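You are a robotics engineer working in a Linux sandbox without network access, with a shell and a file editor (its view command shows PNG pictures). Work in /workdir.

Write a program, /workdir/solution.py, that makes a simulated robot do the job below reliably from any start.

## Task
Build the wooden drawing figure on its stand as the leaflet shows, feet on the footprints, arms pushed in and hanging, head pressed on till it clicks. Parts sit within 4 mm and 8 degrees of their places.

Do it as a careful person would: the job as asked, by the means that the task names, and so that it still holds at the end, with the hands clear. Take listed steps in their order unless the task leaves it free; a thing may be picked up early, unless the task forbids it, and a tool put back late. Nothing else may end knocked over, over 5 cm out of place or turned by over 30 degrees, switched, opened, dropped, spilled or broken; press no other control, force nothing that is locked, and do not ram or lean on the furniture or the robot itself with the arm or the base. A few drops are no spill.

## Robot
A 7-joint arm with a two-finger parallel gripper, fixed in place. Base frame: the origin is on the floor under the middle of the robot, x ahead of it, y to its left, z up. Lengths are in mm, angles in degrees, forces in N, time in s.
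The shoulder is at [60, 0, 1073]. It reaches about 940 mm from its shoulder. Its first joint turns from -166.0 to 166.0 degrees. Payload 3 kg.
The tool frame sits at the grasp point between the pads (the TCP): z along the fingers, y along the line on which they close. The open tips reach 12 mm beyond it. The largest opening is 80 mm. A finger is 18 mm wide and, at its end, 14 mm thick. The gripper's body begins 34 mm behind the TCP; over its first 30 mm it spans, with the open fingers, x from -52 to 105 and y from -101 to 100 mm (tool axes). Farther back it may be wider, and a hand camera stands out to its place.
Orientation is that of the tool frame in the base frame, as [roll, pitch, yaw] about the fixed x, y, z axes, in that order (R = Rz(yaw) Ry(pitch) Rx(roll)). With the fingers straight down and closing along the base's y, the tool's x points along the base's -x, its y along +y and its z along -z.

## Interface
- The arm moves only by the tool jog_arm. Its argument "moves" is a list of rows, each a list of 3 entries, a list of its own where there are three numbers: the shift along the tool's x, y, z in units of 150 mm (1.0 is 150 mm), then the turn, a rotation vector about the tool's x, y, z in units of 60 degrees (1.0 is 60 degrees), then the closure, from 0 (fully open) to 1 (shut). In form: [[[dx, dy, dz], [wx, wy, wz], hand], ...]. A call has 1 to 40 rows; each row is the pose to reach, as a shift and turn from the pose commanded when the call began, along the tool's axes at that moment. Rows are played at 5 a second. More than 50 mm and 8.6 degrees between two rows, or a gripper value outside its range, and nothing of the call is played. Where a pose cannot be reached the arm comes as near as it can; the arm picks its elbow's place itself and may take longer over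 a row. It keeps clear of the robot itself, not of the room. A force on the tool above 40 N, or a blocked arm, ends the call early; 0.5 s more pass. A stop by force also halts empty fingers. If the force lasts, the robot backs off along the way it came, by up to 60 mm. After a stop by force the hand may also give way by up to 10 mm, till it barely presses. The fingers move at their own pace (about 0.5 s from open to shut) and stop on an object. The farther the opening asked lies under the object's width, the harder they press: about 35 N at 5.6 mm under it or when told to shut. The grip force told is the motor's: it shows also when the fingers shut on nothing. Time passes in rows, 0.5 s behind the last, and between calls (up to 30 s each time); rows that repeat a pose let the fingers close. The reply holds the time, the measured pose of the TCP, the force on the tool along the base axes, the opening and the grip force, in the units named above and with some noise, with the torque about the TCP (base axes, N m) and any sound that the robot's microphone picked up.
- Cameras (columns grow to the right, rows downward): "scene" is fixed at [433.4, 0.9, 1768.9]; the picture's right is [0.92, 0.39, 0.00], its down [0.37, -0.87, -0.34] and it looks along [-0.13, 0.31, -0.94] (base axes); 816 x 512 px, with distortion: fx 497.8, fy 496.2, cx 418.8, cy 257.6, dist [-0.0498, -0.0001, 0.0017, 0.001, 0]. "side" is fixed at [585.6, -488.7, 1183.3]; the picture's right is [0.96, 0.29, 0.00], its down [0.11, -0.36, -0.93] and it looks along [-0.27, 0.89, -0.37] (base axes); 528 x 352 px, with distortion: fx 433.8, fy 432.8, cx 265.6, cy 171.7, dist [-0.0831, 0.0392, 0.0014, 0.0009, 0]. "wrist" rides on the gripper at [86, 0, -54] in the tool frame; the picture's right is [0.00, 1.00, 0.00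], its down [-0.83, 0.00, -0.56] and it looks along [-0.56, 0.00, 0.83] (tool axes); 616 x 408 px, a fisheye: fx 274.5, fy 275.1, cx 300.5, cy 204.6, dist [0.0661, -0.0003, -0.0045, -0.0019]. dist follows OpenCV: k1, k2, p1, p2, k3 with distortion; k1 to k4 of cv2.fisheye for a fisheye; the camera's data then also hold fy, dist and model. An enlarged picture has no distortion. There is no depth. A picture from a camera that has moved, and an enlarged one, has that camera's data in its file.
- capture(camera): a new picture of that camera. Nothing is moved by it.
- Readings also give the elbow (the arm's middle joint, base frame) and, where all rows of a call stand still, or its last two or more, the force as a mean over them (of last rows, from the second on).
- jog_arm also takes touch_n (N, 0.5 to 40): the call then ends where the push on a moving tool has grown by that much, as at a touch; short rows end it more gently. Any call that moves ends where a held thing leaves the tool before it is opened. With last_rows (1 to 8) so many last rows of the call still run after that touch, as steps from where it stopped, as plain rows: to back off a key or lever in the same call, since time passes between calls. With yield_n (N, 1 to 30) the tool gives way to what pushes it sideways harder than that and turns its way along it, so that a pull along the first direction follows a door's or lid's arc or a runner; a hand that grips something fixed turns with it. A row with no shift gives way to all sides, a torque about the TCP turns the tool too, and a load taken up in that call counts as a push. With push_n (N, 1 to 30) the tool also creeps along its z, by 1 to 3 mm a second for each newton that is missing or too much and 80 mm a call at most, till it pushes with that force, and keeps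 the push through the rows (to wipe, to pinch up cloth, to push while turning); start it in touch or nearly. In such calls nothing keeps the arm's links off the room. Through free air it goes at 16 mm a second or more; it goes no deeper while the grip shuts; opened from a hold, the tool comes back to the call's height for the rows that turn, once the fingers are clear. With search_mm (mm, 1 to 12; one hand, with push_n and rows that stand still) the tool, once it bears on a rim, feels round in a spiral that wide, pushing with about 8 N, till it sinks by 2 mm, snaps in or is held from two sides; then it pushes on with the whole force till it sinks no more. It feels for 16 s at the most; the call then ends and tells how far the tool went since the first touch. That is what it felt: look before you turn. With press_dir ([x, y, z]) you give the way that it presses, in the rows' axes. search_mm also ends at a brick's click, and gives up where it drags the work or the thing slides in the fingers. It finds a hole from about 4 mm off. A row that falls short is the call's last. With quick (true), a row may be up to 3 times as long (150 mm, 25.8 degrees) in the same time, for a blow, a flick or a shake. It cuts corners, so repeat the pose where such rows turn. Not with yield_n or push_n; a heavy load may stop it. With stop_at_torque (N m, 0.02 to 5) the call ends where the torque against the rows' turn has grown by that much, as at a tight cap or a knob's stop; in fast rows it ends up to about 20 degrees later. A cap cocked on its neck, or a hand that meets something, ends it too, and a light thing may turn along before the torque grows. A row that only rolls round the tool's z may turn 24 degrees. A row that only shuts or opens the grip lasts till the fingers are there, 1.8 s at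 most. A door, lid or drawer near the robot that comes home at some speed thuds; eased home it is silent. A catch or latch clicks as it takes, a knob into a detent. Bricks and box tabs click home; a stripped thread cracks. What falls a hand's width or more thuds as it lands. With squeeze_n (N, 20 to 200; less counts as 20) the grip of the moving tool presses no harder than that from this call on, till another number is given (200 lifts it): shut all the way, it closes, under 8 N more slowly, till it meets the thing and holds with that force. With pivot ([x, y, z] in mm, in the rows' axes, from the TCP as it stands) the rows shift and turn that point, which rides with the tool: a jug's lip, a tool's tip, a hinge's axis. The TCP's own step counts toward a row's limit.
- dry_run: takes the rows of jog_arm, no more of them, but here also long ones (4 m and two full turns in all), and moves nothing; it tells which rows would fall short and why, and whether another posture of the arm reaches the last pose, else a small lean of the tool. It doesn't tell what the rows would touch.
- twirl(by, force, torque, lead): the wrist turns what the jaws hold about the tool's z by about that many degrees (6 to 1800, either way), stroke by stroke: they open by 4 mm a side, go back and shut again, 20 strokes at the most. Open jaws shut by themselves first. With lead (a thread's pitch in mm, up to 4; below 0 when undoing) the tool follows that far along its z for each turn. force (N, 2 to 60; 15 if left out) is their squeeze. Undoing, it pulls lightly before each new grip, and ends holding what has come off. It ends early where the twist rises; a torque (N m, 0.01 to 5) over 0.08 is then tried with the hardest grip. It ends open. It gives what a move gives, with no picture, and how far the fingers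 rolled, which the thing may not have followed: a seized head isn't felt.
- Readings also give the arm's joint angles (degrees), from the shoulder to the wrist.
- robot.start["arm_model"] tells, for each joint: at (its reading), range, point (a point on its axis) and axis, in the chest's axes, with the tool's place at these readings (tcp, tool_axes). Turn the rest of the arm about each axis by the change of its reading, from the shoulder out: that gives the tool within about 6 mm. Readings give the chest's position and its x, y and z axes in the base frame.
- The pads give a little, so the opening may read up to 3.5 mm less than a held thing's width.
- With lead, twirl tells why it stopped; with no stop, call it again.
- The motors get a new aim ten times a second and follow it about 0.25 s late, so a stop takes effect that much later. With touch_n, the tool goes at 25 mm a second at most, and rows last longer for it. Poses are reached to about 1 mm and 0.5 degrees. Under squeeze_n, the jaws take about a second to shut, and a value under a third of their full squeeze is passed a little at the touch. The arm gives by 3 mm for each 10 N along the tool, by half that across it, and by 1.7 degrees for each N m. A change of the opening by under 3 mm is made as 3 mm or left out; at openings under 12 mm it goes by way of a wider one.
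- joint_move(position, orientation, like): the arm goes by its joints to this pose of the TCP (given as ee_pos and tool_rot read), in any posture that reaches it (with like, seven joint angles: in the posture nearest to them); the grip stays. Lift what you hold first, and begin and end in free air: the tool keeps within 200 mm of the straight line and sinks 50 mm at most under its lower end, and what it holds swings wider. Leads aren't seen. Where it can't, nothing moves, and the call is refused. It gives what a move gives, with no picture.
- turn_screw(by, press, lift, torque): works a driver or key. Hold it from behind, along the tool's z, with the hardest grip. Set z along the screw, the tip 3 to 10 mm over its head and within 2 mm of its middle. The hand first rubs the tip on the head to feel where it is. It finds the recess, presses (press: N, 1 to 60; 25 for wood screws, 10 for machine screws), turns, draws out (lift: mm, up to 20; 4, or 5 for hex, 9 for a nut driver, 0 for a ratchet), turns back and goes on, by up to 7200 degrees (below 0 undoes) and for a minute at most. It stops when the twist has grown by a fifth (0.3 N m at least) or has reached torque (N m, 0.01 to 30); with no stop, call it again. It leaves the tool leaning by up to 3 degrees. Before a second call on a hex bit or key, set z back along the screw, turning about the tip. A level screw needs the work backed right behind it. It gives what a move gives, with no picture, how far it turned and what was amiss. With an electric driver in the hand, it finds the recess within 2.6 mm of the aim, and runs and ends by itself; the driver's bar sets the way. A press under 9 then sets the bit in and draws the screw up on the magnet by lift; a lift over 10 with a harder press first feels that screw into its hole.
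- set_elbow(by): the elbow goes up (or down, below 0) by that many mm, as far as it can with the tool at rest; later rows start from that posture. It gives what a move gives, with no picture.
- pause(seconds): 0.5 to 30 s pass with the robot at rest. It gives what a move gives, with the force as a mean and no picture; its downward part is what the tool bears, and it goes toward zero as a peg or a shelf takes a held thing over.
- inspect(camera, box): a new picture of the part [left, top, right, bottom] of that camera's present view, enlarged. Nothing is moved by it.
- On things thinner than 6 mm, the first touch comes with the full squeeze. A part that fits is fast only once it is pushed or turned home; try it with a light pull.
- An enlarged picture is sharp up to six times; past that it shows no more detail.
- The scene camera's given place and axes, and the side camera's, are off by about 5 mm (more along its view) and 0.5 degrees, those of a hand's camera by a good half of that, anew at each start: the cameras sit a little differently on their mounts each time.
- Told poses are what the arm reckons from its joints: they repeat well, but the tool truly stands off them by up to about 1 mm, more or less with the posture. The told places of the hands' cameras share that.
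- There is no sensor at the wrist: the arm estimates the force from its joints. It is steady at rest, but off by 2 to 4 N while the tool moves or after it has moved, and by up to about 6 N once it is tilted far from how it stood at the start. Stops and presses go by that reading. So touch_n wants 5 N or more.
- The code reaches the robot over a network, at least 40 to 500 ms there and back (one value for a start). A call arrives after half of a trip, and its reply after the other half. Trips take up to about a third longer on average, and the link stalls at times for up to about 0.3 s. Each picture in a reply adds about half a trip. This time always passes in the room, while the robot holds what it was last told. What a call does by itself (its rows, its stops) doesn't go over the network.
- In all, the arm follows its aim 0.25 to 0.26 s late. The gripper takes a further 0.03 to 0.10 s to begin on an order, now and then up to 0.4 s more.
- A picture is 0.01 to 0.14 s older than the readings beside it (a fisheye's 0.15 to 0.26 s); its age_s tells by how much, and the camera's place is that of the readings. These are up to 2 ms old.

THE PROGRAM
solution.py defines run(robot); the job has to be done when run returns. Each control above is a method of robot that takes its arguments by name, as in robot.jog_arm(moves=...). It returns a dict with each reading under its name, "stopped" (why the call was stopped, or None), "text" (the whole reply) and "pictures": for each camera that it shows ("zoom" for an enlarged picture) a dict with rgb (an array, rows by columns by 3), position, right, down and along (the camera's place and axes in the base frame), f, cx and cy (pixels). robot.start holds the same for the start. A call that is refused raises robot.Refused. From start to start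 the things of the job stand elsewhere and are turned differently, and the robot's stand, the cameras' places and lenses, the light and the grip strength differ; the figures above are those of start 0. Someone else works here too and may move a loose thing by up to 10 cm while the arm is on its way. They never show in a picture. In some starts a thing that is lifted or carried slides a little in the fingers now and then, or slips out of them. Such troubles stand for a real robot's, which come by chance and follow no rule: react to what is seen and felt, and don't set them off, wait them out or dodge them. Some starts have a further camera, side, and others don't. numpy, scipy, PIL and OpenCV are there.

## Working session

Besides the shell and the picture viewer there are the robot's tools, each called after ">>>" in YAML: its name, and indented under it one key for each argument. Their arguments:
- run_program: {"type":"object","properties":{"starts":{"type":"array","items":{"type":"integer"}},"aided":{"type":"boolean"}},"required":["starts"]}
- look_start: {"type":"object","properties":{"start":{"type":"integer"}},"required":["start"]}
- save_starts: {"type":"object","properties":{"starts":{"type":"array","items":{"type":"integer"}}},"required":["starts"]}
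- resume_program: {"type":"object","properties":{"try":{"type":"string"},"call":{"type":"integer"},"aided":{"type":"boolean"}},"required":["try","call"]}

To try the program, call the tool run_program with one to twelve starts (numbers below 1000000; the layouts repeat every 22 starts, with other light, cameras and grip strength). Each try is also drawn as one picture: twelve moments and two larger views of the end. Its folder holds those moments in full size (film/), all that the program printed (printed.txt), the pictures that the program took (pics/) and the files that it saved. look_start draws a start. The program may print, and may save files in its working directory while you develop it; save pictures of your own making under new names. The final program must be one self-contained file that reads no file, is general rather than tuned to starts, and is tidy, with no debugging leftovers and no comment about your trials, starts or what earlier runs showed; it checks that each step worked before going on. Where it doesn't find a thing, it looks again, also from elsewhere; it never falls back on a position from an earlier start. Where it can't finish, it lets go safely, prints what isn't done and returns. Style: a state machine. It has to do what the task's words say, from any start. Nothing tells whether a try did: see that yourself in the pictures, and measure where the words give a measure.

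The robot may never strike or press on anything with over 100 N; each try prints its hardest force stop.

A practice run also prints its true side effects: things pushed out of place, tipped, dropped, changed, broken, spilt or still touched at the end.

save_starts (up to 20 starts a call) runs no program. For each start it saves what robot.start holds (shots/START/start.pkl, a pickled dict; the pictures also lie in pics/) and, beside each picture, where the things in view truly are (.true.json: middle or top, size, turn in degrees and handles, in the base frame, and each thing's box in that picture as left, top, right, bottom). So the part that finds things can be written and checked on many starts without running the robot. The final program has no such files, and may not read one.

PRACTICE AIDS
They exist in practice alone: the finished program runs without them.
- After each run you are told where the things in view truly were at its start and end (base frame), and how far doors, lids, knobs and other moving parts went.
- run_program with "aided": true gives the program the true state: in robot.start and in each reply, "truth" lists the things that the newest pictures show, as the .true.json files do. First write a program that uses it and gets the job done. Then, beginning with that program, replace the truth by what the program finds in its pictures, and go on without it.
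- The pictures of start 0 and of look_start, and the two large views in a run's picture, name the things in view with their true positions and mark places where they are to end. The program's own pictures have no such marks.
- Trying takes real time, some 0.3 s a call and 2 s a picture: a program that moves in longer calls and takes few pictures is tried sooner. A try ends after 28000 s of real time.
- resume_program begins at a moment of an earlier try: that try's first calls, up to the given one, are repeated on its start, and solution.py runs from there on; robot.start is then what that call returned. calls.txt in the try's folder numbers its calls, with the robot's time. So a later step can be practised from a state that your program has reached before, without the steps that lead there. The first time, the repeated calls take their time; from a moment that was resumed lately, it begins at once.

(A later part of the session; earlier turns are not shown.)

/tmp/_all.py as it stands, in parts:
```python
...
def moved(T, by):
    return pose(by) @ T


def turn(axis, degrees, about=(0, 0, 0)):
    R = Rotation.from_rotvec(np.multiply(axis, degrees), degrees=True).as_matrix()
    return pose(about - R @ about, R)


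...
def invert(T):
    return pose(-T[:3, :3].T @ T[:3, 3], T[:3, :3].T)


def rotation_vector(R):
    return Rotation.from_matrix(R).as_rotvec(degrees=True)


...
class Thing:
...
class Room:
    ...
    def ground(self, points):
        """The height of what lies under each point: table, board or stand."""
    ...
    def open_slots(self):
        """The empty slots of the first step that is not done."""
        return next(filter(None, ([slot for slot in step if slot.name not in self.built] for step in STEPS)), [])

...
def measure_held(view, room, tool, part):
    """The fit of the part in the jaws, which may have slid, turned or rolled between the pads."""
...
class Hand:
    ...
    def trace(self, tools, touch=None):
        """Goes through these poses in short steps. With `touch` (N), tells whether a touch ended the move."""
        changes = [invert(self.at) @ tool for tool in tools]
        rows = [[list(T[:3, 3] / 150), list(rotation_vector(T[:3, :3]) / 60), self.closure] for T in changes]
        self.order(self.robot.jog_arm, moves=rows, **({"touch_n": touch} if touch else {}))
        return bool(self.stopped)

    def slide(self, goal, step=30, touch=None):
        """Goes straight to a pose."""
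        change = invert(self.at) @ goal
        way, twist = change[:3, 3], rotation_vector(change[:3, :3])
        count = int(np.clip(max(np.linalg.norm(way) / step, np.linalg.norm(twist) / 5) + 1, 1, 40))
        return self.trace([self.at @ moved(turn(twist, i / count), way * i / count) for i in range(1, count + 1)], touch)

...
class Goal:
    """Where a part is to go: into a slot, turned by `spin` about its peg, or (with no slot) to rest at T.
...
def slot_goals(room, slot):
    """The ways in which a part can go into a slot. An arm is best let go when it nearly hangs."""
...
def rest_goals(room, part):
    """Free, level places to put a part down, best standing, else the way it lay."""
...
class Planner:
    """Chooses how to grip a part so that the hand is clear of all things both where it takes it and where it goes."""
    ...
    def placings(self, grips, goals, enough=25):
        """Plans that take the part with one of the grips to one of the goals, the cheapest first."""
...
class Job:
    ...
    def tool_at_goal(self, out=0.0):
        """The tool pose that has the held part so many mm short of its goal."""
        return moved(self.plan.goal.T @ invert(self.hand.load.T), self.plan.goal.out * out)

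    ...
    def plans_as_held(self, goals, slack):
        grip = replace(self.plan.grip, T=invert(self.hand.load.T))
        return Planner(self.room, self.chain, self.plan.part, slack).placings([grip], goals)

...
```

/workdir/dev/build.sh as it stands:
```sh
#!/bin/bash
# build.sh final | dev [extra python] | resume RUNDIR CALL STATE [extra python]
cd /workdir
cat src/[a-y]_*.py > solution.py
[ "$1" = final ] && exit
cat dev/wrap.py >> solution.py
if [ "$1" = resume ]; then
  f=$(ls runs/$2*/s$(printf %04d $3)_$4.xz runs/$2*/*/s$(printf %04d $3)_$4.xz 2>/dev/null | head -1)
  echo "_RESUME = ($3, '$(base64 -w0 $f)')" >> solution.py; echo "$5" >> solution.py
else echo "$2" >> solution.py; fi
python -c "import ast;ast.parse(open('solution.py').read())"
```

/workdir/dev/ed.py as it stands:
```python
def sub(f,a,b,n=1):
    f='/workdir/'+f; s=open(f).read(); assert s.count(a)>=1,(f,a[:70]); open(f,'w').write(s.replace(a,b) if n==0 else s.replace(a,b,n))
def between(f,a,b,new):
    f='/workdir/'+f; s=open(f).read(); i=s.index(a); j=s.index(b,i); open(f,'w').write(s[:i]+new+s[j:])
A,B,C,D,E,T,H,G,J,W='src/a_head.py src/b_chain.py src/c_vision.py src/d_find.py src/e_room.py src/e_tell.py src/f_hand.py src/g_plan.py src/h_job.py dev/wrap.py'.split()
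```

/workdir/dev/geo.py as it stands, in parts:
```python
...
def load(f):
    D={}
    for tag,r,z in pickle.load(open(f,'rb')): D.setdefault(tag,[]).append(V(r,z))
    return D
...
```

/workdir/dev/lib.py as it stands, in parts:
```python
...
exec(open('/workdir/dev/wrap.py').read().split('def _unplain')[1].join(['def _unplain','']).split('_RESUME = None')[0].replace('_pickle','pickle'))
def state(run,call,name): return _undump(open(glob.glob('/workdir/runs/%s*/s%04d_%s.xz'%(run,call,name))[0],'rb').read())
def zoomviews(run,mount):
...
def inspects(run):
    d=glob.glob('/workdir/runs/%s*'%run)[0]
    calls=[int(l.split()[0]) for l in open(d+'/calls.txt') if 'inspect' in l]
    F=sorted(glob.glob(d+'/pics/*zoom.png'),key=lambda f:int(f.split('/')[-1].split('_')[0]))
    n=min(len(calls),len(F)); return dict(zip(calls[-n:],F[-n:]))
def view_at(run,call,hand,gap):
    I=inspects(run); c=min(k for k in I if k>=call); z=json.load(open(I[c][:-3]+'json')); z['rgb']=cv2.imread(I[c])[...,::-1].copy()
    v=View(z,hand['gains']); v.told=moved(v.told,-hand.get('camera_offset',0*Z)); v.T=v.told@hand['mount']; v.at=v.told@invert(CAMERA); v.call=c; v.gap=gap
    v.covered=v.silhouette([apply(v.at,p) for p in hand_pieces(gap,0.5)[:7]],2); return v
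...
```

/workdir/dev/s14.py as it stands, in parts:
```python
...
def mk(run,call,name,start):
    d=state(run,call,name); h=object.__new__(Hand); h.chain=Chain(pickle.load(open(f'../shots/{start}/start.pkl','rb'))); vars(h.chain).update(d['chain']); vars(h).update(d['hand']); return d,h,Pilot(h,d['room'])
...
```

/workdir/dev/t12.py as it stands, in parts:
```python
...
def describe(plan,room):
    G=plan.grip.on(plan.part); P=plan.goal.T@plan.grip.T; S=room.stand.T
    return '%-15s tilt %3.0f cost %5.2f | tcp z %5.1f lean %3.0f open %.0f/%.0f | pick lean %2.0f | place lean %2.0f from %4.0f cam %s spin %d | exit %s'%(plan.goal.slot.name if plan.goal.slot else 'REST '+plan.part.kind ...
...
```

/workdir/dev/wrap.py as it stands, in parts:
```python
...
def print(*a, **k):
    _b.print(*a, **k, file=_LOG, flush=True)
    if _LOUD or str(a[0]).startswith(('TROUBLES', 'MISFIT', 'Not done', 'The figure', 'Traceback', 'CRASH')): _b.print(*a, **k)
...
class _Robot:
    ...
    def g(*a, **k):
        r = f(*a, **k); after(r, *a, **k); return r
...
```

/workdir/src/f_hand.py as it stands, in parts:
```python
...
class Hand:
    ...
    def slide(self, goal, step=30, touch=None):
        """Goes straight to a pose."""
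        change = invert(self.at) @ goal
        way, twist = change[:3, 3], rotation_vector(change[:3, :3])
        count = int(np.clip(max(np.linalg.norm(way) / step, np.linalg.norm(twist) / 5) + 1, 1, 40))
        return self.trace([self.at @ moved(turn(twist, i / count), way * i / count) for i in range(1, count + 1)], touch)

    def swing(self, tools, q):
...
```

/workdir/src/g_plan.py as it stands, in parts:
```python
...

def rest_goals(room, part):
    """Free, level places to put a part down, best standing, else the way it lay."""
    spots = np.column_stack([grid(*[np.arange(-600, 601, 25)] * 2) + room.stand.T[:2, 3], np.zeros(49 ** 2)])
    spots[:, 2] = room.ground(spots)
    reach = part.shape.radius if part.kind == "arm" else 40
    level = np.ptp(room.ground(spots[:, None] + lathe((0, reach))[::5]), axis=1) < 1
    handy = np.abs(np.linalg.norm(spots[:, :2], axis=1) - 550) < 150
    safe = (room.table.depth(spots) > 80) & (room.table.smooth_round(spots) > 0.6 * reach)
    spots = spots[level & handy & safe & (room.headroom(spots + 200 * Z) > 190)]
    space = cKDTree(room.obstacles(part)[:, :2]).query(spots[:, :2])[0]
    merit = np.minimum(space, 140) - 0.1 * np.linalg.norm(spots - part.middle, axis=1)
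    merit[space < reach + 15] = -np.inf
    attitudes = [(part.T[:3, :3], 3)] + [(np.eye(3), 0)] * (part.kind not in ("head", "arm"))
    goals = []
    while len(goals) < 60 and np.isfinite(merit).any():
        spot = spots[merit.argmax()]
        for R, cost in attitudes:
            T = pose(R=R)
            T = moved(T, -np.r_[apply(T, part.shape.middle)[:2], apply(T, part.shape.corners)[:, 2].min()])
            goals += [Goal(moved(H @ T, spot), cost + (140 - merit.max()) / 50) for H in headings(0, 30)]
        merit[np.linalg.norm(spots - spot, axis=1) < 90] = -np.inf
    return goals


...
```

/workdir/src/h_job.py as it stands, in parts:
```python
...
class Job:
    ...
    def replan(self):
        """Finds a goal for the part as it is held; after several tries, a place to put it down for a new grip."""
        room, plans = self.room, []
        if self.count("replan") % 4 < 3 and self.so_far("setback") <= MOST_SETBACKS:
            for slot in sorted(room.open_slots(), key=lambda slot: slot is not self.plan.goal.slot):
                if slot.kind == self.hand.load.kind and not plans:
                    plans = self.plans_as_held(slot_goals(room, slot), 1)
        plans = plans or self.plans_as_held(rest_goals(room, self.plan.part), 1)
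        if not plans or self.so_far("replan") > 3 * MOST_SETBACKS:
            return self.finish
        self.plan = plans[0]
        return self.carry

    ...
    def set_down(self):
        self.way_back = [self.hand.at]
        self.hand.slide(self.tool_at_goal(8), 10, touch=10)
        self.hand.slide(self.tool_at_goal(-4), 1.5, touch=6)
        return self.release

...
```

```bash
cd /workdir && awk '/^\[6[3-9][0-9]\||^\[7[0-9][0-9]\|/{p=1} p' runs/036_start1/log.txt | cut -c1-200 | head -60; echo; awk '/^\[5[4-9][0-9]\|/{p=1} p' runs/036_start10/log.txt | cut -c1-200 | head -40
```

```text
[634|885s|687] take
      stopped stopped in row 7: the held thing left the tool; the commanded pose is now the measured one [-1.0, 0.7, 1.5]
  TROUBLE take: the part slipped out of the fingers
[639|894s|691] recover
[640|895s|692] choose
[640|895s|692] survey
    parts [('arm', [688, 291, 756], 88), ('arm', [697, 429, 756], 86)] strays 0
[661|922s|707] choose
  PLAN right arm tilt 88 cost 7.97 | z -27.3 open 17/33 tw 0 | pick lean 18 | place lean 30 from 129 cam up spin -45 | exit [-28. -28.  50.]
[661|922s|710] approach
    loose arm         n1 sup 0.94/99 d [-1.6 -0.8 -0. ] [-0.1 -0.  -0.2]
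    loose arm         n2 sup 0.92/406 d [0.1 0.6 0.7] [-3.8 -2.   0. ]
[670|938s|717] take
[677|948s|722] carry
[681|957s|729] check_hold
    held  arm         sup 0.97/388 d [-0.6  0.6  0.5] [ 1.4 -0.3 -0.5] gap 15.0
[684|960s|732] align
    sights h 70 [([8, 16, 24], 1.0)]
    built chest block     n1 sup 0.99/133 vs drawn [ 0.5  0.3 -0.2] [-0.   0.  -0.1]
    sights h 28 [([0, 0, 0], 0.99), ([19, 37, 18], 1.0)]
    held  arm         sup 0.97/393 d [ 0.5 -0.1  0.2] [-0.   0.3 -0.3] gap 15.0
    built chest block     n3 sup 0.90/437 vs drawn [ 0.4  0.1 -0.3] [-0.  0. -0.]
[699|974s|743] push_in
    hover err [-0.03, -0.05, 0.1] hop [0. 0. 0.]
    leanfit 0.97/154  tip [-3.  -0.1  0.1] lean 0.2 F [-1.9  0.2  0.3]
    leanfit 0.99/151  tip [ 5.4 -0.1 -0.3] lean -0.0 F [-2.1 -0.4  0.8]
    leanfit 0.99/150  tip [10.5  0.3 -0.1] lean -0.5 F [-1.1  0.6  0.4]
    leanfit 1.00/139  tip [15.1 -0.3 -0.1] lean -0.3 F [-2.5 -0.3  1.4]
    hover err [-0.14, -0.27, -0.05] hop [-0.  0.  0.]
[715|994s|767] release
[718|998s|770] check
    built left lower leg  n6 sup 0.85/347 vs drawn [ 0.8  0.6 -1.3] [-0.1 -0.  -0.1]
    built right lower leg n6 sup 0.88/346 vs drawn [ 0.5  0.5 -1.3] [-0.1 -0.1  0.8]
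    built right thigh     n6 sup 0.80/241 vs drawn [ 0.3  0.4 -0.4] [ 0.2 -0.1  0. ]
    built left thigh      n6 sup 1.00/275 vs drawn [ 0.7  0.8 -0.5] [ 0.1  0.1 -0. ]
    built hip block       n6 sup 0.85/96 vs drawn [ 0.5  0.6 -0.7] [0.1 0.  0.6]
    built waist ball      n6 sup 1.00/48 vs drawn [ 0.6  0.8 -0.8] [ 0. -0.  0.]
    built chest block     n6 sup 0.97/260 vs drawn [-0.   0.5 -0.2] [-0.  -0.  -0.2]
    built head            n6 sup 0.99/245 vs drawn [-0.1  0.5 -0.5] [ 0.  0. -0.]
    built right arm       n6 sup 0.82/519 vs drawn [-1.1  0.6 -1.4] [-2.6 -2.2 -0.2]
[732|1014s|782] choose
  PLAN right arm tilt 3 cost 2.67 | z -52.2 open 14/30 tw 0 | pick lean 62 | place lean 60 from 175 cam up spin 0 | exit 
[732|1014s|791] approach
    built right arm       n2 sup 0.95/86 vs drawn [-1.4  0.1 -1. ] [-2.7 -2.4 -0.1]
[742|1037s|801] take
[746|1044s|805] set_right
[749|1048s|814] release
[752|1053s|817] check
    built left lower leg  n6 sup 0.81/348 vs drawn [ 0.7  0.7 -1.4] [-0.1  0.  -0.6]
    built right lower leg n6 sup 0.85/344 vs drawn [ 0.6  0.6 -1.3] [-0.1 -0.1 -0.3]
    built right thigh     n6 sup 0.90/259 vs drawn [ 0.4  0.6 -0.7] [ 0.2 -0.1  0. ]
    built left thigh      n6 sup 1.00/269 vs drawn [ 0.7  1.  -0.5] [ 0.1  0.1 -0. ]
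    built hip block       n6 sup 0.90/102 vs drawn [ 0.4  1.  -0.7] [0.1 0.  0.6]
    built waist ball      n6 sup 1.00/50 vs drawn [ 0.5  1.  -0.8] [ 0. -0.  0.]
    built chest block     n6 sup 0.88/268 vs drawn [-0.1  0.8  0. ] [-0.1 -0.  -1. ]
    built head            n6 sup 0.80/226 vs drawn [-0.1  0.7 -0.6] [ 0.  0. -0.]
    built right arm       n6 sup 0.75/472 vs drawn [ 0.1  1.  -1.3] [-0.1 -1.9 -0.1]
[767|1070s|830] choose
  PLAN left arm tilt 86 cost 3.36 | z -76.0 open 14/30 tw 0 | pick lean 4 | place lean 45 from -94 cam up spin -45 | exit [  0.   0. 120.]
[767|1070s|830] approach

[540|669s|511] choose
  PLAN head tilt 74 cost 2.60 | z 36.7 open 35/51 tw 0 | pick lean 27 | place lean 54 from 88 cam down spin 105 | exit [  0.   0. 160.]
[540|669s|512] approach
    loose head        n1 sup 1.00/52 d [-0.4  1.7 -0. ] [ 0.  -0.   0.4]
    loose head        n2 sup 0.97/308 d [-0.4  0.4 -0.7] [ 0.2 -0.4 -0.5]
[556|694s|525] take
      stopped stopped in row 6: the held thing left the tool; the commanded pose is now the measured one [-1.9, 0.3, -0.8]
  TROUBLE take: the part slipped out of the fingers
[561|702s|530] recover
[562|704s|530] choose
[562|704s|530] survey
    parts [('head', [512, 286, 762], 77), ('arm', [344, 215, 757], 90), ('arm', [426, 239, 755], 88)] strays 0
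[582|742s|566] choose
  PLAN REST arm tilt 88 cost 3.69 | z -66.0 open 14/30 tw 0 | pick lean 2 | place lean 2 from 41 cam - spin 0 | exit [ 0.  0. 60.]
[582|742s|572] approach
    loose arm         n1 sup 0.96/114 d [-0.2 -0.2 -0. ] [-0.1  0.1 -0.1]
    loose arm         n2 sup 0.92/342 d [ 0.2  0.1 -0.1] [-0.1  0.3 -0.3]
[589|756s|579] take
[594|763s|584] carry
[597|768s|588] check_hold
    held  arm         sup 0.90/158 d [ 0.8 -1.8 -2. ] [-5.9  4.5  0.4] gap 12.5
[599|769s|589] replan
[599|769s|589] finish
TROUBLES ['92 approach: something has been moved', '301 carry: the part slipped out of the fingers', '561 take: the part slipped out of the fingers']
MISFIT {'right lower leg': [0.9, 2.1], 'left lower leg': [1.0, 1.3], 'right thigh': [0.2, 0.0], 'left thigh': [-0.8, 0.0], 'hip block': [-0.7, 0.2], 'waist ball': [-0.0, 0.0], 'chest block': [0.2, -0.
Not done: the head is not on the figure; the right arm is not on the figure; the left arm is not on the figure.
```

```bash
cd /workdir && awk '/^\[767\|1070s\|830\] approach/{p=1} p' runs/036_start1/log.txt | cut -c1-200 | head -30; ls runs/036_start1 | grep '^s07[6-9]' ; ls runs/036_start10 | grep '^[sf]05[89]'
```

```text
[767|1070s|830] approach
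    loose arm         n1 sup 0.98/131 d [-0.5 -2.1 -0. ] [ 0.1  0.  -1.1]
    loose arm         n2 sup 0.95/388 d [-0.2 -0.1  0.1] [ 0.2  0.  -0.1]
[775|1082s|836] take
[780|1092s|840] carry
[788|1106s|850] check_hold
    held  arm         sup 0.98/377 d [ 0.4  1.4 -0.3] [12.5 -0.8  0.6] gap 12.2
[790|1107s|851] replan
[790|1107s|851] finish
TROUBLES ['212 carry: the part slipped out of the fingers', '520 approach: something has been moved', '639 take: the part slipped out of the fingers']
MISFIT {'left lower leg': [-1.4, -0.6], 'right lower leg': [-1.3, -0.3], 'right thigh': [0.6, 0.0], 'left thigh': [0.9, 0.0], 'hip block': [-0.1, -0.1], 'waist ball': [-0.1, 0.0], 'chest block': [0.7,
Not done: the left arm is not on the figure.
s0767_approach.xz
s0767_choose.xz
s0788_check_hold.xz
f0586_loose_arm.jpg
f0589_loose_arm.jpg
f0599_held_arm.jpg
s0582_approach.xz
s0582_choose.xz
s0597_check_hold.xz
```

```bash
cd /workdir/dev && cat > s18.py <<'E'
from s14 import *
for run,call,st,gap in (('036_start1',788,1,12.2),('036_start10',597,10,12.5)):
    d,h,P=mk(run,call,'check_hold',st); room=d['room']; plan=d['plan']
    v=view_at(run,call,d['hand'],gap); fit=measure_held(v,room,v.at,Thing('arm',v.at@h.load.T)); L=invert(v.at)@fit.T
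    print(run,fit.support,(L-h.load.T)[:3,3],rotation_vector(L[:3,:3]@h.load.T[:3,:3].T))
    grip=replace(plan.grip,T=invert(L)); goals=rest_goals(room,plan.part); pl=Planner(room,h.chain,plan.part,1)
    for lift in (0,3,6,9):
        ps=pl.placings([grip],[replace(g,T=moved(g.T,lift*Z)) for g in goals]); print(lift,len(goals),len(ps),ps and describe(ps[0],room)[:120])
    for slack in (1,3,5):
      for s in room.open_slots():
        if s.kind=='arm': ps=Planner(room,h.chain,plan.part,slack).placings([grip],slot_goals(room,s)); print(slack,len(ps),ps and describe(ps[0],room)[:120])
E
python s18.py
```

```text
Traceback (most recent call last):
  File "/workdir/dev/s18.py", line 4, in <module>
    v=view_at(run,call,d['hand'],gap); fit=measure_held(v,room,v.at,Thing('arm',v.at@h.load.T)); L=invert(v.at)@fit.T
  File "/workdir/dev/lib.py", line 41, in view_at
    I=inspects(run); c=min(k for k in I if k>=call); z=json.load(open(I[c][:-3]+'json')); z['rgb']=cv2.imread(I[c])[...,::-1].copy()
                       ~~~^^^^^^^^^^^^^^^^^^^^^^^^^
ValueError: min() iterable argument is empty
```

```bash
cd /workdir/dev && sed -i "s|d=glob.glob('/workdir/runs/%s\*'%run)\[0\]|d=sorted(glob.glob('/workdir/runs/%s*'%run))[0]|; s|open(glob.glob('/workdir/runs/%s\*/s%04d_%s.xz'%(run,call,name))\[0\]|open(sorted(glob.glob('/workdir/runs/%s*/s%04d_%s.xz'%(run,call,name)))[0]|" lib.py && python s18.py
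```

```text
036_start1 0.967828418230563 [0.15 0.23 0.64] [12.49 -0.99  0.52]
0 36 0 []
3 36 32 REST arm        tilt  86 cost  5.15 | tcp z -75.8 lean  91 open 14/30 | pick lean 13 | place lean 13 from   12 cam up sp
6 36 32 REST arm        tilt  86 cost  5.15 | tcp z -75.8 lean  91 open 14/30 | pick lean 13 | place lean 13 from   12 cam up sp
9 36 32 REST arm        tilt  86 cost  5.15 | tcp z -75.8 lean  91 open 14/30 | pick lean 13 | place lean 13 from   12 cam up sp
1 0 []
3 0 []
5 0 []
036_start10 0.9006622516556292 [-0.2  -0.98  3.5 ] [-6.09  4.97  0.44]
0 36 0 []
3 36 25 REST arm        tilt  89 cost  4.53 | tcp z -66.8 lean  95 open 14/30 | pick lean  8 | place lean  8 from -120 cam down 
6 36 25 REST arm        tilt  89 cost  3.70 | tcp z -66.8 lean  95 open 14/30 | pick lean  8 | place lean  8 from -120 cam down 
9 36 25 REST arm        tilt  89 cost  3.70 | tcp z -66.8 lean  95 open 14/30 | pick lean  8 | place lean  8 from -120 cam down 
```

```bash
cd /workdir/dev && cat > p4.py <<'E'
from ed import *
sub(H,'''        return self.trace([self.at @ moved(turn(twist, i / count), way * i / count) for i in range(1, count + 1)], touch)
''','''        shares = np.arange(1, count + 1) / count
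        return self.trace([self.at @ moved(turn(twist, share), way * share) for share in shares], touch)
''')
sub(J,'''        plans = plans or self.plans_as_held(rest_goals(room, self.plan.part), 1)
''','''        for lift in (0, 4, 8):
            plans = plans or self.plans_as_held(rest_goals(room, self.plan.part, lift), 1)
''')
sub(G,'''def rest_goals(room, part):
    """Free, level places to put a part down, best standing, else the way it lay."""''','''def rest_goals(room, part, lift=0):
    """Free, level places to put a part down, best standing, else the way it lay; `lift` mm above the ground."""''')
sub(G,"Goal(moved(H @ T, spot), cost","Goal(moved(H @ T, spot + lift * Z), cost")
sub(J,"self.hand.slide(self.tool_at_goal(-4), 1.5, touch=6)","self.hand.slide(self.tool_at_goal(-12), 1.5, touch=6)")
E
python p4.py; cd ..; dev/build.sh dev && awk 'length>120{print FILENAME": "FNR}' src/*.py
```

```text
(no output)
```

>>> run_program:
  starts: [1,10,11,12,13,14,15]

```text
start 1: the program ran to its end; ended at 1266 s after 891 calls; force stops 0; side effects: none; picture: runs/037_start1/film.png
truly, at the start (base frame, mm): figure stand middle [395.0, 489.0, 761.0], turned -28.0 degrees; wooden lower leg middle [163.0, 815.0, 799.0], turned 68.0 degrees; wooden thigh middle [127.0, 629.0, 791.0], turned 129.0 degrees; wooden arm middle [711.0, 408.0, 756.0], turned 33.0 degrees; wooden lower leg middle [275.0, 776.0, 799.0], turned 6.0 degrees; wooden thigh middle [148.0, 740.0, 791.0], turned -123.0 degrees; wooden arm middle [687.0, 290.0, 756.0], turned -77.0 degrees; wooden hip block middle [547.0, 320.0, 784.0], turned 23.0 degrees; wooden waist ball middle [35.0, 779.0, 758.0], turned 157.0 degrees; wooden chest block middle [626.0, 138.0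, 786.0], turned -71.0 degrees; wooden head middle [784.0, 294.0, 762.0], turned -95.0 degrees; leg parts board middle [175.0, 748.0, 749.0], turned -45.0 degrees
truly, at the end (base frame, mm): figure stand middle [395.0, 489.0, 761.0], turned -28.0 degrees; wooden lower leg middle [374.0, 486.0, 812.0], turned -27.0 degrees; wooden thigh middle [410.0, 481.0, 888.0], turned -151.0 degrees; wooden arm middle [423.0, 474.0, 954.0], turned 151.0 degrees; wooden lower leg middle [404.0, 470.0, 812.0], turned -27.0 degrees; wooden thigh middle [379.0, 497.0, 888.0], turned -152.0 degrees; wooden arm middle [367.0, 504.0, 954.0], turned -28.0 degrees; wooden hip block middle [395.0, 489.0, 952.0], turned 153.0 degrees; wooden waist ball middle [395.0, 489.0, 960.0], turned -5.0 degrees; wooden chest block middle [395.0, 489.0, 1006.0], turned -29.0 degrees; wooden head middle [395.0, 489.0, 1057.0], turned -55.0 degrees
TROUBLES ['479 approach: something has been moved', '756 approach: something has been moved']
MISFIT {'left lower leg': [-1.9, -1.1], 'right lower leg': [-1.6, -0.4], 'right thigh': [0.5, 0.0], 'left thigh': [1.6, 0.0], 'hip block': [-0.3, 1.1], 'waist ball': [-0.1, 0.0], 'chest block': [0.4, -2.0], 'head': [-0.5, 0.0], 'left arm': [-0.2, 0.0], 'right arm': [-0.4, 0.3]}
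The figure is built.

start 10: the program ran to its end; ended at 1205 s after 951 calls; force stops 0; side effects: none; picture: runs/037_start10/film.png
truly, at the start (base frame, mm): figure stand middle [306.0, 438.0, 761.0], turned -63.0 degrees; wooden lower leg middle [30.0, 622.0, 799.0], turned -46.0 degrees; wooden thigh middle [23.0, 837.0, 791.0], turned 53.0 degrees; wooden arm middle [342.0, 215.0, 755.0], turned 154.0 degrees; wooden lower leg middle [178.0, 740.0, 799.0], turned 32.0 degrees; wooden thigh middle [91.0, 677.0, 791.0], turned -170.0 degrees; wooden arm middle [425.0, 239.0, 756.0], turned -172.0 degrees; wooden hip block middle [584.0, 209.0, 784.0], turned 14.0 degrees; wooden waist ball middle [47.0, 784.0, 758.0], turned 179.0 degrees; wooden chest block middle [474.0, 152.0, 786.0], turned -80.0 degrees; wooden head middle [541.0, 267.0, 762.0], turned -54.0 degrees
truly, at the end (base frame, mm): figure stand middle [306.0, 438.0, 761.0], turned -63.0 degrees; wooden lower leg middle [288.0, 447.0, 812.0], turned -62.0 degrees; wooden thigh middle [298.0, 453.0, 888.0], turned -160.0 degrees; wooden arm middle [322.0, 411.0, 954.0], turned 119.0 degrees; wooden lower leg middle [304.0, 417.0, 812.0], turned -62.0 degrees; wooden thigh middle [314.0, 423.0, 888.0], turned -74.0 degrees; wooden arm middle [292.0, 465.0, 954.0], turned -60.0 degrees; wooden hip block middle [306.0, 438.0, 952.0], turned -60.0 degrees; wooden waist ball middle [307.0, 438.0, 960.0], turned 59.0 degrees; wooden chest block middle [307.0, 438.0, 1006.0], turned -61.0 degrees; wooden head middle [306.0, 438.0, 1057.0], turned 68.0 degrees; body parts board middle [475.0, 264.0, 820.0], turned -47.0 degrees
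TROUBLES ['499 carry: the part slipped out of the fingers', '798 take: the part slipped out of the fingers']
MISFIT {'right lower leg': [0.6, 0.1], 'left lower leg': [-0.2, 0.9], 'right thigh': [1.5, 0.0], 'left thigh': [1.3, 0.0], 'hip block': [-1.2, -2.0], 'waist ball': [-1.7, 0.0], 'chest block': [-0.6, 1.0], 'head': [-0.4, 0.0], 'right arm': [-1.0, -0.6], 'left arm': [-1.5, 0.2]}
The figure is built.

start 11: the program ran to its end; ended at 1025 s after 810 calls; force stops 0; side effects: none; picture: runs/037_start11/film.png
truly, at the start (base frame, mm): figure stand middle [442.0, 400.0, 761.0], turned -39.0 degrees; wooden lower leg middle [240.0, 514.0, 799.0], turned -63.0 degrees; wooden thigh middle [117.0, 571.0, 791.0], turned -132.0 degrees; wooden arm middle [584.0, 251.0, 759.0], turned -141.0 degrees; wooden lower leg middle [242.0, 747.0, 799.0], turned -95.0 degrees; wooden thigh middle [293.0, 681.0, 791.0], turned 171.0 degrees; wooden arm middle [586.0, 131.0, 756.0], turned -90.0 degrees; wooden hip block middle [540.0, 181.0, 784.0], turned -65.0 degrees; wooden waist ball middle [104.0, 709.0, 758.0], turned -41.0 degrees; wooden chest block middle [793.0, 179.0, 786.0], turned 72.0 degrees; wooden head middle [733.0, 144.0, 762.0], turned 12.0 degrees; leg parts board middle [211.0, 642.0, 749.0], turned -45.0 degrees
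truly, at the end (base frame, mm): figure stand middle [442.0, 400.0, 761.0], turned -39.0 degrees; wooden lower leg middle [422.0, 401.0, 812.0], turned -39.0 degrees; wooden thigh middle [429.0, 411.0, 888.0], turned -39.0 degrees; wooden arm middle [466.0, 378.0, 954.0], turned 140.0 degrees; wooden lower leg middle [448.0, 379.0, 812.0], turned -39.0 degrees; wooden thigh middle [456.0, 389.0, 888.0], turned 115.0 degrees; wooden arm middle [417.0, 421.0, 954.0], turned -40.0 degrees; wooden hip block middle [443.0, 400.0, 952.0], turned -40.0 degrees; wooden waist ball middle [443.0, 400.0, 960.0], turned -145.0 degrees; wooden chest block middle [443.0, 400.0, 1006.0], turned 140.0 degrees; wooden head middle [443.0, 400.0, 1057.0], turned -36.0 degrees
TROUBLES []
MISFIT {'left lower leg': [0.3, 0.0], 'right lower leg': [0.4, -0.0], 'right thigh': [0.5, 0.0], 'left thigh': [1.1, 0.0], 'hip block': [-1.5, -0.3], 'waist ball': [-0.2, 0.0], 'chest block': [0.6, -1.6], 'head': [-0.4, 0.0], 'right arm': [1.7, -0.0], 'left arm': [0.1, -1.4]}
The figure is built.

start 12: the program ran to its end; ended at 1120 s after 896 calls; force stops 0; side effects: none; picture: runs/037_start12/film.png
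truly, at the start (base frame, mm): figure stand middle [463.0, 385.0, 761.0], turned -47.0 degrees; wooden lower leg middle [171.0, 565.0, 799.0], turned 52.0 degrees; wooden thigh middle [42.0, 711.0, 753.0], turned -101.0 degrees; wooden arm middle [610.0, 249.0, 756.0], turned 156.0 degrees; wooden lower leg middle [233.0, 629.0, 799.0], turned -70.0 degrees; wooden thigh middle [326.0, 699.0, 791.0], turned -108.0 degrees; wooden arm middle [809.0, 238.0, 752.0], turned -16.0 degrees; wooden hip block middle [685.0, 171.0, 784.0], turned -60.0 degrees; wooden waist ball middle [130.0, 536.0, 758.0], turned 139.0 degrees; wooden chest block middle [555.0, 153.0, 786.0], turned 148.0 degrees; wooden head middle [736.0, 110.0, 762.0], turned -121.0 degrees; leg parts board middle [211.0, 642.0, 749.0], turned -45.0 degrees
truly, at the end (base frame, mm): figure stand middle [463.0, 385.0, 761.0], turned -47.0 degrees; wooden lower leg middle [466.0, 365.0, 812.0], turned -48.0 degrees; wooden thigh middle [475.0, 373.0, 888.0], turned -179.0 degrees; wooden arm middle [484.0, 362.0, 954.0], turned 133.0 degrees; wooden lower leg middle [443.0, 390.0, 812.0], turned -46.0 degrees; wooden thigh middle [451.0, 398.0, 888.0], turned -17.0 degrees; wooden arm middle [440.0, 409.0, 954.0], turned -48.0 degrees; wooden hip block middle [463.0, 386.0, 952.0], turned -44.0 degrees; wooden waist ball middle [463.0, 386.0, 960.0], turned 110.0 degrees; wooden chest block middle [463.0, 386.0, 1006.0], turned 132.0 degrees; wooden head middle [463.0, 386.0, 1057.0], turned 53.0 degrees
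TROUBLES ['479 approach: something has been moved', '710 take: the part slipped out of the fingers']
MISFIT {'left lower leg': [0.2, -1.7], 'right lower leg': [0.3, -0.7], 'left thigh': [0.6, 0.0], 'right thigh': [-0.3, 0.0], 'hip block': [-1.0, 2.1], 'waist ball': [-0.1, 0.0], 'chest block': [0.3, -1.0], 'head': [-0.4, 0.0], 'left arm': [-0.0, -0.9], 'right arm': [0.4, 1.0]}
The figure is built.

start 13: the program ran to its end; ended at 1278 s after 824 calls; force stops 0; side effects: none; picture: runs/037_start13/film.png
truly, at the start (base frame, mm): figure stand middle [421.0, 420.0, 761.0], turned -57.0 degrees; wooden lower leg middle [128.0, 756.0, 799.0], turned -124.0 degrees; wooden thigh middle [210.0, 470.0, 753.0], turned 40.0 degrees; wooden arm middle [688.0, 172.0, 752.0], turned 2.0 degrees; wooden lower leg middle [174.0, 633.0, 799.0], turned -48.0 degrees; wooden thigh middle [52.0, 604.0, 791.0], turned 0.0 degrees; wooden arm middle [588.0, 237.0, 756.0], turned 149.0 degrees; wooden hip block middle [685.0, 346.0, 784.0], turned 94.0 degrees; wooden waist ball middle [106.0, 573.0, 758.0], turned 53.0 degrees; wooden chest block middle [600.0, 106.0, 786.0], turned -47.0 degrees; wooden head middle [474.0, 239.0, 762.0], turned 117.0 degrees; body parts board middle [616.0, 238.0, 820.0], turned -49.0 degrees
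truly, at the end (base frame, mm): figure stand middle [421.0, 420.0, 761.0], turned -57.0 degrees; wooden lower leg middle [421.0, 399.0, 812.0], turned -57.0 degrees; wooden thigh middle [431.0, 405.0, 888.0], turned -54.0 degrees; wooden arm middle [406.0, 446.0, 954.0], turned -57.0 degrees; wooden lower leg middle [402.0, 427.0, 812.0], turned -56.0 degrees; wooden thigh middle [412.0, 434.0, 888.0], turned -116.0 degrees; wooden arm middle [439.0, 393.0, 954.0], turned 123.0 degrees; wooden hip block middle [422.0, 420.0, 952.0], turned -57.0 degrees; wooden waist ball middle [422.0, 420.0, 960.0], turned -52.0 degrees; wooden chest block middle [422.0, 420.0, 1006.0], turned 123.0 degrees; wooden head middle [422.0, 420.0, 1057.0], turned -32.0 degrees; body parts board middle [616.0, 237.0, 820.0], turned -49.0 degrees; drawing figure leaflet middle [596.0, 654.0, 873.0], turned -45.0 degrees
TROUBLES []
MISFIT {'left lower leg': [0.2, -0.1], 'right lower leg': [0.3, 0.6], 'left thigh': [0.4, 0.0], 'right thigh': [1.6, 0.0], 'hip block': [-1.6, -0.7], 'waist ball': [-0.2, 0.0], 'chest block': [0.6, -0.8], 'head': [-0.4, 0.0], 'right arm': [-1.4, -0.1], 'left arm': [-0.5, 0.1]}
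The figure is built.

start 14: the program ran to its end; ended at 3269 s after 1824 calls; force stops 0; side effects: none; picture: runs/037_start14/film.png
truly, at the start (base frame, mm): figure stand middle [527.0, 87.0, 761.0], turned -96.0 degrees; wooden lower leg middle [420.0, 348.0, 799.0], turned 160.0 degrees; wooden thigh middle [612.0, 421.0, 791.0], turned -90.0 degrees; wooden arm middle [451.0, -340.0, 753.0], turned 23.0 degrees; wooden lower leg middle [445.0, 515.0, 799.0], turned -119.0 degrees; wooden thigh middle [628.0, 488.0, 791.0], turned -137.0 degrees; wooden arm middle [605.0, -326.0, 755.0], turned 163.0 degrees; wooden hip block middle [544.0, -325.0, 784.0], turned -52.0 degrees; wooden waist ball middle [520.0, 544.0, 755.0], turned 26.0 degrees; wooden chest block middle [629.0, -139.0, 786.0], turned -18.0 degrees; wooden head middle [554.0, -205.0, 762.0], turned 142.0 degrees; body parts board middle [531.0, -217.0, 820.0], turned -93.0 degrees
truly, at the end (base frame, mm): figure stand middle [527.0, 87.0, 761.0], turned -96.0 degrees; wooden lower leg middle [516.0, 105.0, 812.0], turned -97.0 degrees; wooden thigh middle [525.0, 70.0, 888.0], turned -137.0 degrees; wooden arm middle [524.0, 56.0, 954.0], turned 84.0 degrees; wooden lower leg middle [513.0, 72.0, 812.0], turned -98.0 degrees; wooden thigh middle [528.0, 104.0, 888.0], turned 108.0 degrees; wooden arm middle [531.0, 119.0, 954.0], turned -96.0 degrees; wooden hip block middle [527.0, 87.0, 952.0], turned -95.0 degrees; wooden waist ball middle [527.0, 87.0, 960.0], turned 19.0 degrees; wooden chest block middle [527.0, 88.0, 1006.0], turned -96.0 degrees; wooden head middle [527.0, 88.0, 1057.0], turned -26.0 degrees
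TROUBLES ['420 choose: the chest block cannot be gripped where it is', '442 choose: the chest block cannot be gripped where it is', '516 choose: the chest block cannot be gripped where it is', '543 choose: the chest block cannot be gripped where it is', '570 choose: the chest block cannot be gripped where it is', '753 approach: something has been moved', '1272 approach: something has been moved', '1519 check: the left arm is not to be seen in its place']
MISFIT {'left lower leg': [3.3, -127.5], 'right lower leg': [1.2, -0.3], 'left thigh': [2.1, 0.0], 'right thigh': [1.4, 0.0], 'hip block': [-5.5, -13.9], 'waist ball': [-0.2, 0.0], 'chest block': [3.0, 1.3], 'head': [-2.1, 0.0], 'right arm': [-0.7, -0.1], 'left arm': [-0.8, 0.1]}
Not done: the left lower leg does not sit right; the hip block does not sit right.

start 15: the program ran to its end; ended at 1548 s after 1090 calls; force stops 0; side effects: none; picture: runs/037_start15/film.png
truly, at the start (base frame, mm): figure stand middle [355.0, 459.0, 761.0], turned -64.0 degrees; wooden lower leg middle [146.0, 552.0, 799.0], turned -115.0 degrees; wooden thigh middle [3.0, 820.0, 752.0], turned -135.0 degrees; wooden arm middle [541.0, 286.0, 756.0], turned 170.0 degrees; wooden lower leg middle [130.0, 778.0, 799.0], turned -119.0 degrees; wooden thigh middle [88.0, 676.0, 791.0], turned 139.0 degrees; wooden arm middle [643.0, 160.0, 755.0], turned 38.0 degrees; wooden hip block middle [597.0, 256.0, 784.0], turned -154.0 degrees; wooden waist ball middle [35.0, 594.0, 755.0], turned -72.0 degrees; wooden chest block middle [719.0, 243.0, 786.0], turned -163.0 degrees; wooden head middle [578.0, 165.0, 762.0], turned 116.0 degrees; leg parts board middle [140.0, 713.0, 749.0], turned -45.0 degrees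; body parts board middle [581.0, 267.0, 820.0], turned -51.0 degrees; drawing figure leaflet middle [605.0, 654.0, 873.0], turned -46.0 degrees
truly, at the end (base frame, mm): figure stand middle [355.0, 459.0, 761.0], turned -64.0 degrees; wooden lower leg middle [337.0, 469.0, 812.0], turned -63.0 degrees; wooden thigh middle [362.0, 443.0, 888.0], turned -130.0 degrees; wooden arm middle [342.0, 487.0, 954.0], turned -64.0 degrees; wooden lower leg middle [352.0, 438.0, 812.0], turned -65.0 degrees; wooden thigh middle [348.0, 474.0, 888.0], turned -153.0 degrees; wooden arm middle [370.0, 429.0, 954.0], turned 116.0 degrees; wooden hip block middle [355.0, 458.0, 952.0], turned -64.0 degrees; wooden waist ball middle [355.0, 458.0, 960.0], turned -14.0 degrees; wooden chest block middle [355.0, 459.0, 1006.0], turned -64.0 degrees; wooden head middle [355.0, 458.0, 1057.0], turned -31.0 degrees; drawing figure leaflet middle [605.0, 654.0, 873.0], turned -46.0 degrees; body parts board middle [582.0, 270.0, 820.0], turned -50.0 degrees
TROUBLES ['2 find_stand: the stand is not in sight', '930 approach: something has been moved']
MISFIT {'right lower leg': [0.4, 1.5], 'left lower leg': [-0.6, -0.2], 'right thigh': [0.4, 0.0], 'left thigh': [0.9, 0.0], 'hip block': [-0.7, -2.4], 'waist ball': [-1.2, 0.0], 'chest block': [-0.5, -1.1], 'head': [-0.4, 0.0], 'right arm': [-0.2, -0.6], 'left arm': [0.6, -0.0]}
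The figure is built.
```

```bash
cd /workdir && grep -n "TROUBLE \|PLAN\|parts\|stopped\|built left lower" runs/037_start14/log.txt | cut -c1-190 | sed -n 12,95p
```

```text
96:    built left lower leg  n4 sup 0.71/338 vs drawn [-0.2 -1.3  1.7] [-0.1 -0.2  1.2]
101:  PLAN hip block tilt 0 cost 0.00 | z 52.5 open 7/23 tw 0 | pick lean 0 | place lean 0 from -73 cam - spin 0 | exit [ 0.  0. 50.]
124:    built left lower leg  n4 sup 0.69/330 vs drawn [-0.2 -0.9  1.4] [-0.1 -0.2  1. ]
130:  PLAN waist ball tilt 18 cost 0.05 | z 14.4 open 34/50 tw 0 | pick lean 8 | place lean 10 from -4 cam down spin 0 | exit [ 0.  0. 50.]
150:    built left lower leg  n4 sup 0.71/326 vs drawn [ 0.  -0.9  0.9] [-0.1 -0.2  1.2]
157:  TROUBLE choose: the chest block cannot be gripped where it is
161:    parts [('chest block', [629, -139, 785], 0), ('head', [554, -205, 763], 75), ('arm', [605, -325, 754], 87), ('arm', [452, -340, 755], 95)] strays 13
163:  TROUBLE choose: the chest block cannot be gripped where it is
167:    parts [('chest block', [630, -140, 785], 0), ('head', [554, -205, 763], 75), ('arm', [605, -327, 754], 86), ('arm', [453, -342, 755], 96)] strays 0
169:  PLAN REST head tilt 75 cost 7.25 | z 28.4 open 35/44 tw 0 | pick lean 44 | place lean 44 from -5 cam up spin 0 | exit [  0.   0. 170.]
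181:    parts [('chest block', [629, -139, 786], 0), ('head', [452, -139, 763], 77), ('arm', [452, -341, 756], 96), ('arm', [605, -325, 755], 87)] strays 1
183:  TROUBLE choose: the chest block cannot be gripped where it is
187:    parts [('head', [452, -139, 763], 76), ('chest block', [629, -139, 785], 0), ('arm', [452, -342, 754], 95), ('arm', [604, -326, 756], 89)] strays 4
189:  TROUBLE choose: the chest block cannot be gripped where it is
193:    parts [('head', [452, -139, 763], 76), ('chest block', [629, -139, 785], 0), ('arm', [605, -325, 755], 88), ('arm', [452, -340, 755], 95)] strays 10
195:  TROUBLE choose: the chest block cannot be gripped where it is
199:    parts [('head', [452, -139, 763], 75), ('chest block', [629, -139, 785], 0), ('arm', [453, -343, 755], 96), ('arm', [605, -325, 755], 88)] strays 0
201:  PLAN chest block tilt 0 cost 1.78 | z 48.2 open 37/53 tw 0 over | pick lean 40 | place lean 40 from -0 cam down spin 180 | exit [ 40.   0. 120.]
221:    built left lower leg  n6 sup 0.65/327 vs drawn [-0.2 -1.   1. ] [-0.2 -0.3  1.2]
229:  PLAN head tilt 75 cost 0.80 | z 36.5 open 31/47 tw 0 | pick lean 25 | place lean 50 from 104 cam down spin 105 | exit [ 0.  0. 50.]
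253:    built left lower leg  n6 sup 0.58/322 vs drawn [-0.1 -1.9  1. ] [-0.2 -0.3  1. ]
269:    built left lower leg  n6 sup 0.60/248 vs drawn [-0.5 -1.   2. ] [ -0.   -0.4 -75.7]
278:  PLAN right arm tilt 96 cost 3.66 | z -44.0 open 16/32 tw 0 | pick lean 6 | place lean 57 from 113 cam up spin -35 | exit [ 0.  0. 50.]
282:  TROUBLE approach: something has been moved
286:    parts [('arm', [604, -325, 758], 86)] strays 409
288:  PLAN right arm tilt 86 cost 2.09 | z -77.0 open 14/30 tw 0 | pick lean 14 | place lean 43 from 117 cam up spin -60 | exit [  0.   0. 100.]
339:    built left lower leg  n9 sup 0.49/436 vs drawn [-0.7 -0.7  0.6] [-0.3 -0.3  0.7]
349:  PLAN hip block tilt 0 cost 4.83 | z 17.4 open 37/53 tw 0 | pick lean 80 | place lean 80 from -0 cam down spin 0 | exit 
362:    built left lower leg  n9 sup 0.45/447 vs drawn [-0.9 -1.4  1. ] [-0.3 -0.3  0.4]
372:  PLAN hip block tilt 0 cost 4.86 | z 16.0 open 37/53 tw 0 | pick lean 90 | place lean 90 from -0 cam down spin 0 | exit 
385:    built left lower leg  n9 sup 0.45/446 vs drawn [-0.3 -1.7  0.3] [-0.4 -0.3  0.7]
395:  PLAN hip block tilt 0 cost 4.80 | z 17.4 open 37/53 tw 0 | pick lean 80 | place lean 80 from -4 cam down spin 0 | exit 
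408:    built left lower leg  n9 sup 0.43/446 vs drawn [-0.7 -1.4  0.7] [-0.4 -0.3  1.3]
418:  PLAN right arm tilt 3 cost 2.55 | z -52.2 open 14/30 tw 0 | pick lean 63 | place lean 60 from -172 cam up spin 0 | exit 
427:    built left lower leg  n9 sup 0.43/414 vs drawn [-1.  -1.3  0.5] [-0.5 -0.3  2.3]
437:  PLAN right arm tilt 3 cost 2.57 | z -52.2 open 14/30 tw 0 | pick lean 62 | place lean 60 from -177 cam up spin 0 | exit 
446:    built left lower leg  n9 sup 0.49/441 vs drawn [-0.6 -1.1  0.8] [-0.5 -0.3  0.4]
456:  PLAN right arm tilt 3 cost 2.60 | z -52.2 open 14/30 tw 0 | pick lean 62 | place lean 60 from -171 cam up spin 0 | exit 
465:    built left lower leg  n9 sup 0.50/439 vs drawn [-0.6 -0.9  0.5] [-0.5 -0.3  0.4]
477:    parts [] strays 0
481:    parts [('arm', [451, -340, 755], 95)] strays 0
483:  PLAN left arm tilt 95 cost 2.84 | z -42.1 open 16/32 tw 0 | pick lean 25 | place lean 28 from -58 cam up spin -45 | exit [ 0.  0. 50.]
487:  TROUBLE approach: something has been moved
491:    parts [] strays 413
495:    parts [] strays 0
499:    parts [] strays 0
503:    parts [] strays 0
507:    parts [] strays 355
513:    parts [('arm', [442, -361, 759], 93)] strays 0
515:  PLAN left arm tilt 93 cost 3.06 | z -67.4 open 14/30 tw 0 | pick lean 7 | place lean 55 from 101 cam up spin 45 | exit [ 0.  0. 50.]
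546:    built left lower leg  n9 sup 0.45/385 vs drawn [ 0.6 -3.   1.1] [-0.5 -0.2 -2.5]
556:  TROUBLE check: the left arm is not to be seen in its place
561:    built left lower leg  n9 sup 0.47/337 vs drawn [-0.7 -1.2  1.5] [ -0.2  -0.6 -75.4]
573:    parts [('arm', [470, -62, 760], 91)] strays 0
575:  PLAN left arm tilt 91 cost 3.76 | z -59.0 open 14/30 tw 0 | pick lean 29 | place lean 34 from -111 cam up spin -90 | exit [ 0.  0. 50.]
607:    built left lower leg  n9 sup 0.46/356 vs drawn [-0.3 -1.   2.8] [   0.1   -0.7 -128.7]
618:  PLAN left arm tilt 4 cost 1.70 | z -40.5 open 16/32 tw 0 | pick lean 53 | place lean 50 from 1 cam down spin 0 | exit 
626:    built left lower leg  n9 sup 0.49/366 vs drawn [-0.5 -1.5  3.7] [   0.1   -0.7 -127.6]
637:  PLAN right arm tilt 2 cost 2.50 | z -52.2 open 14/30 tw 0 | pick lean 62 | place lean 60 from 175 cam up spin 0 | exit 
645:    built left lower leg  n9 sup 0.50/371 vs drawn [-0.6 -1.3  3.3] [   0.1   -0.7 -127.5]
```

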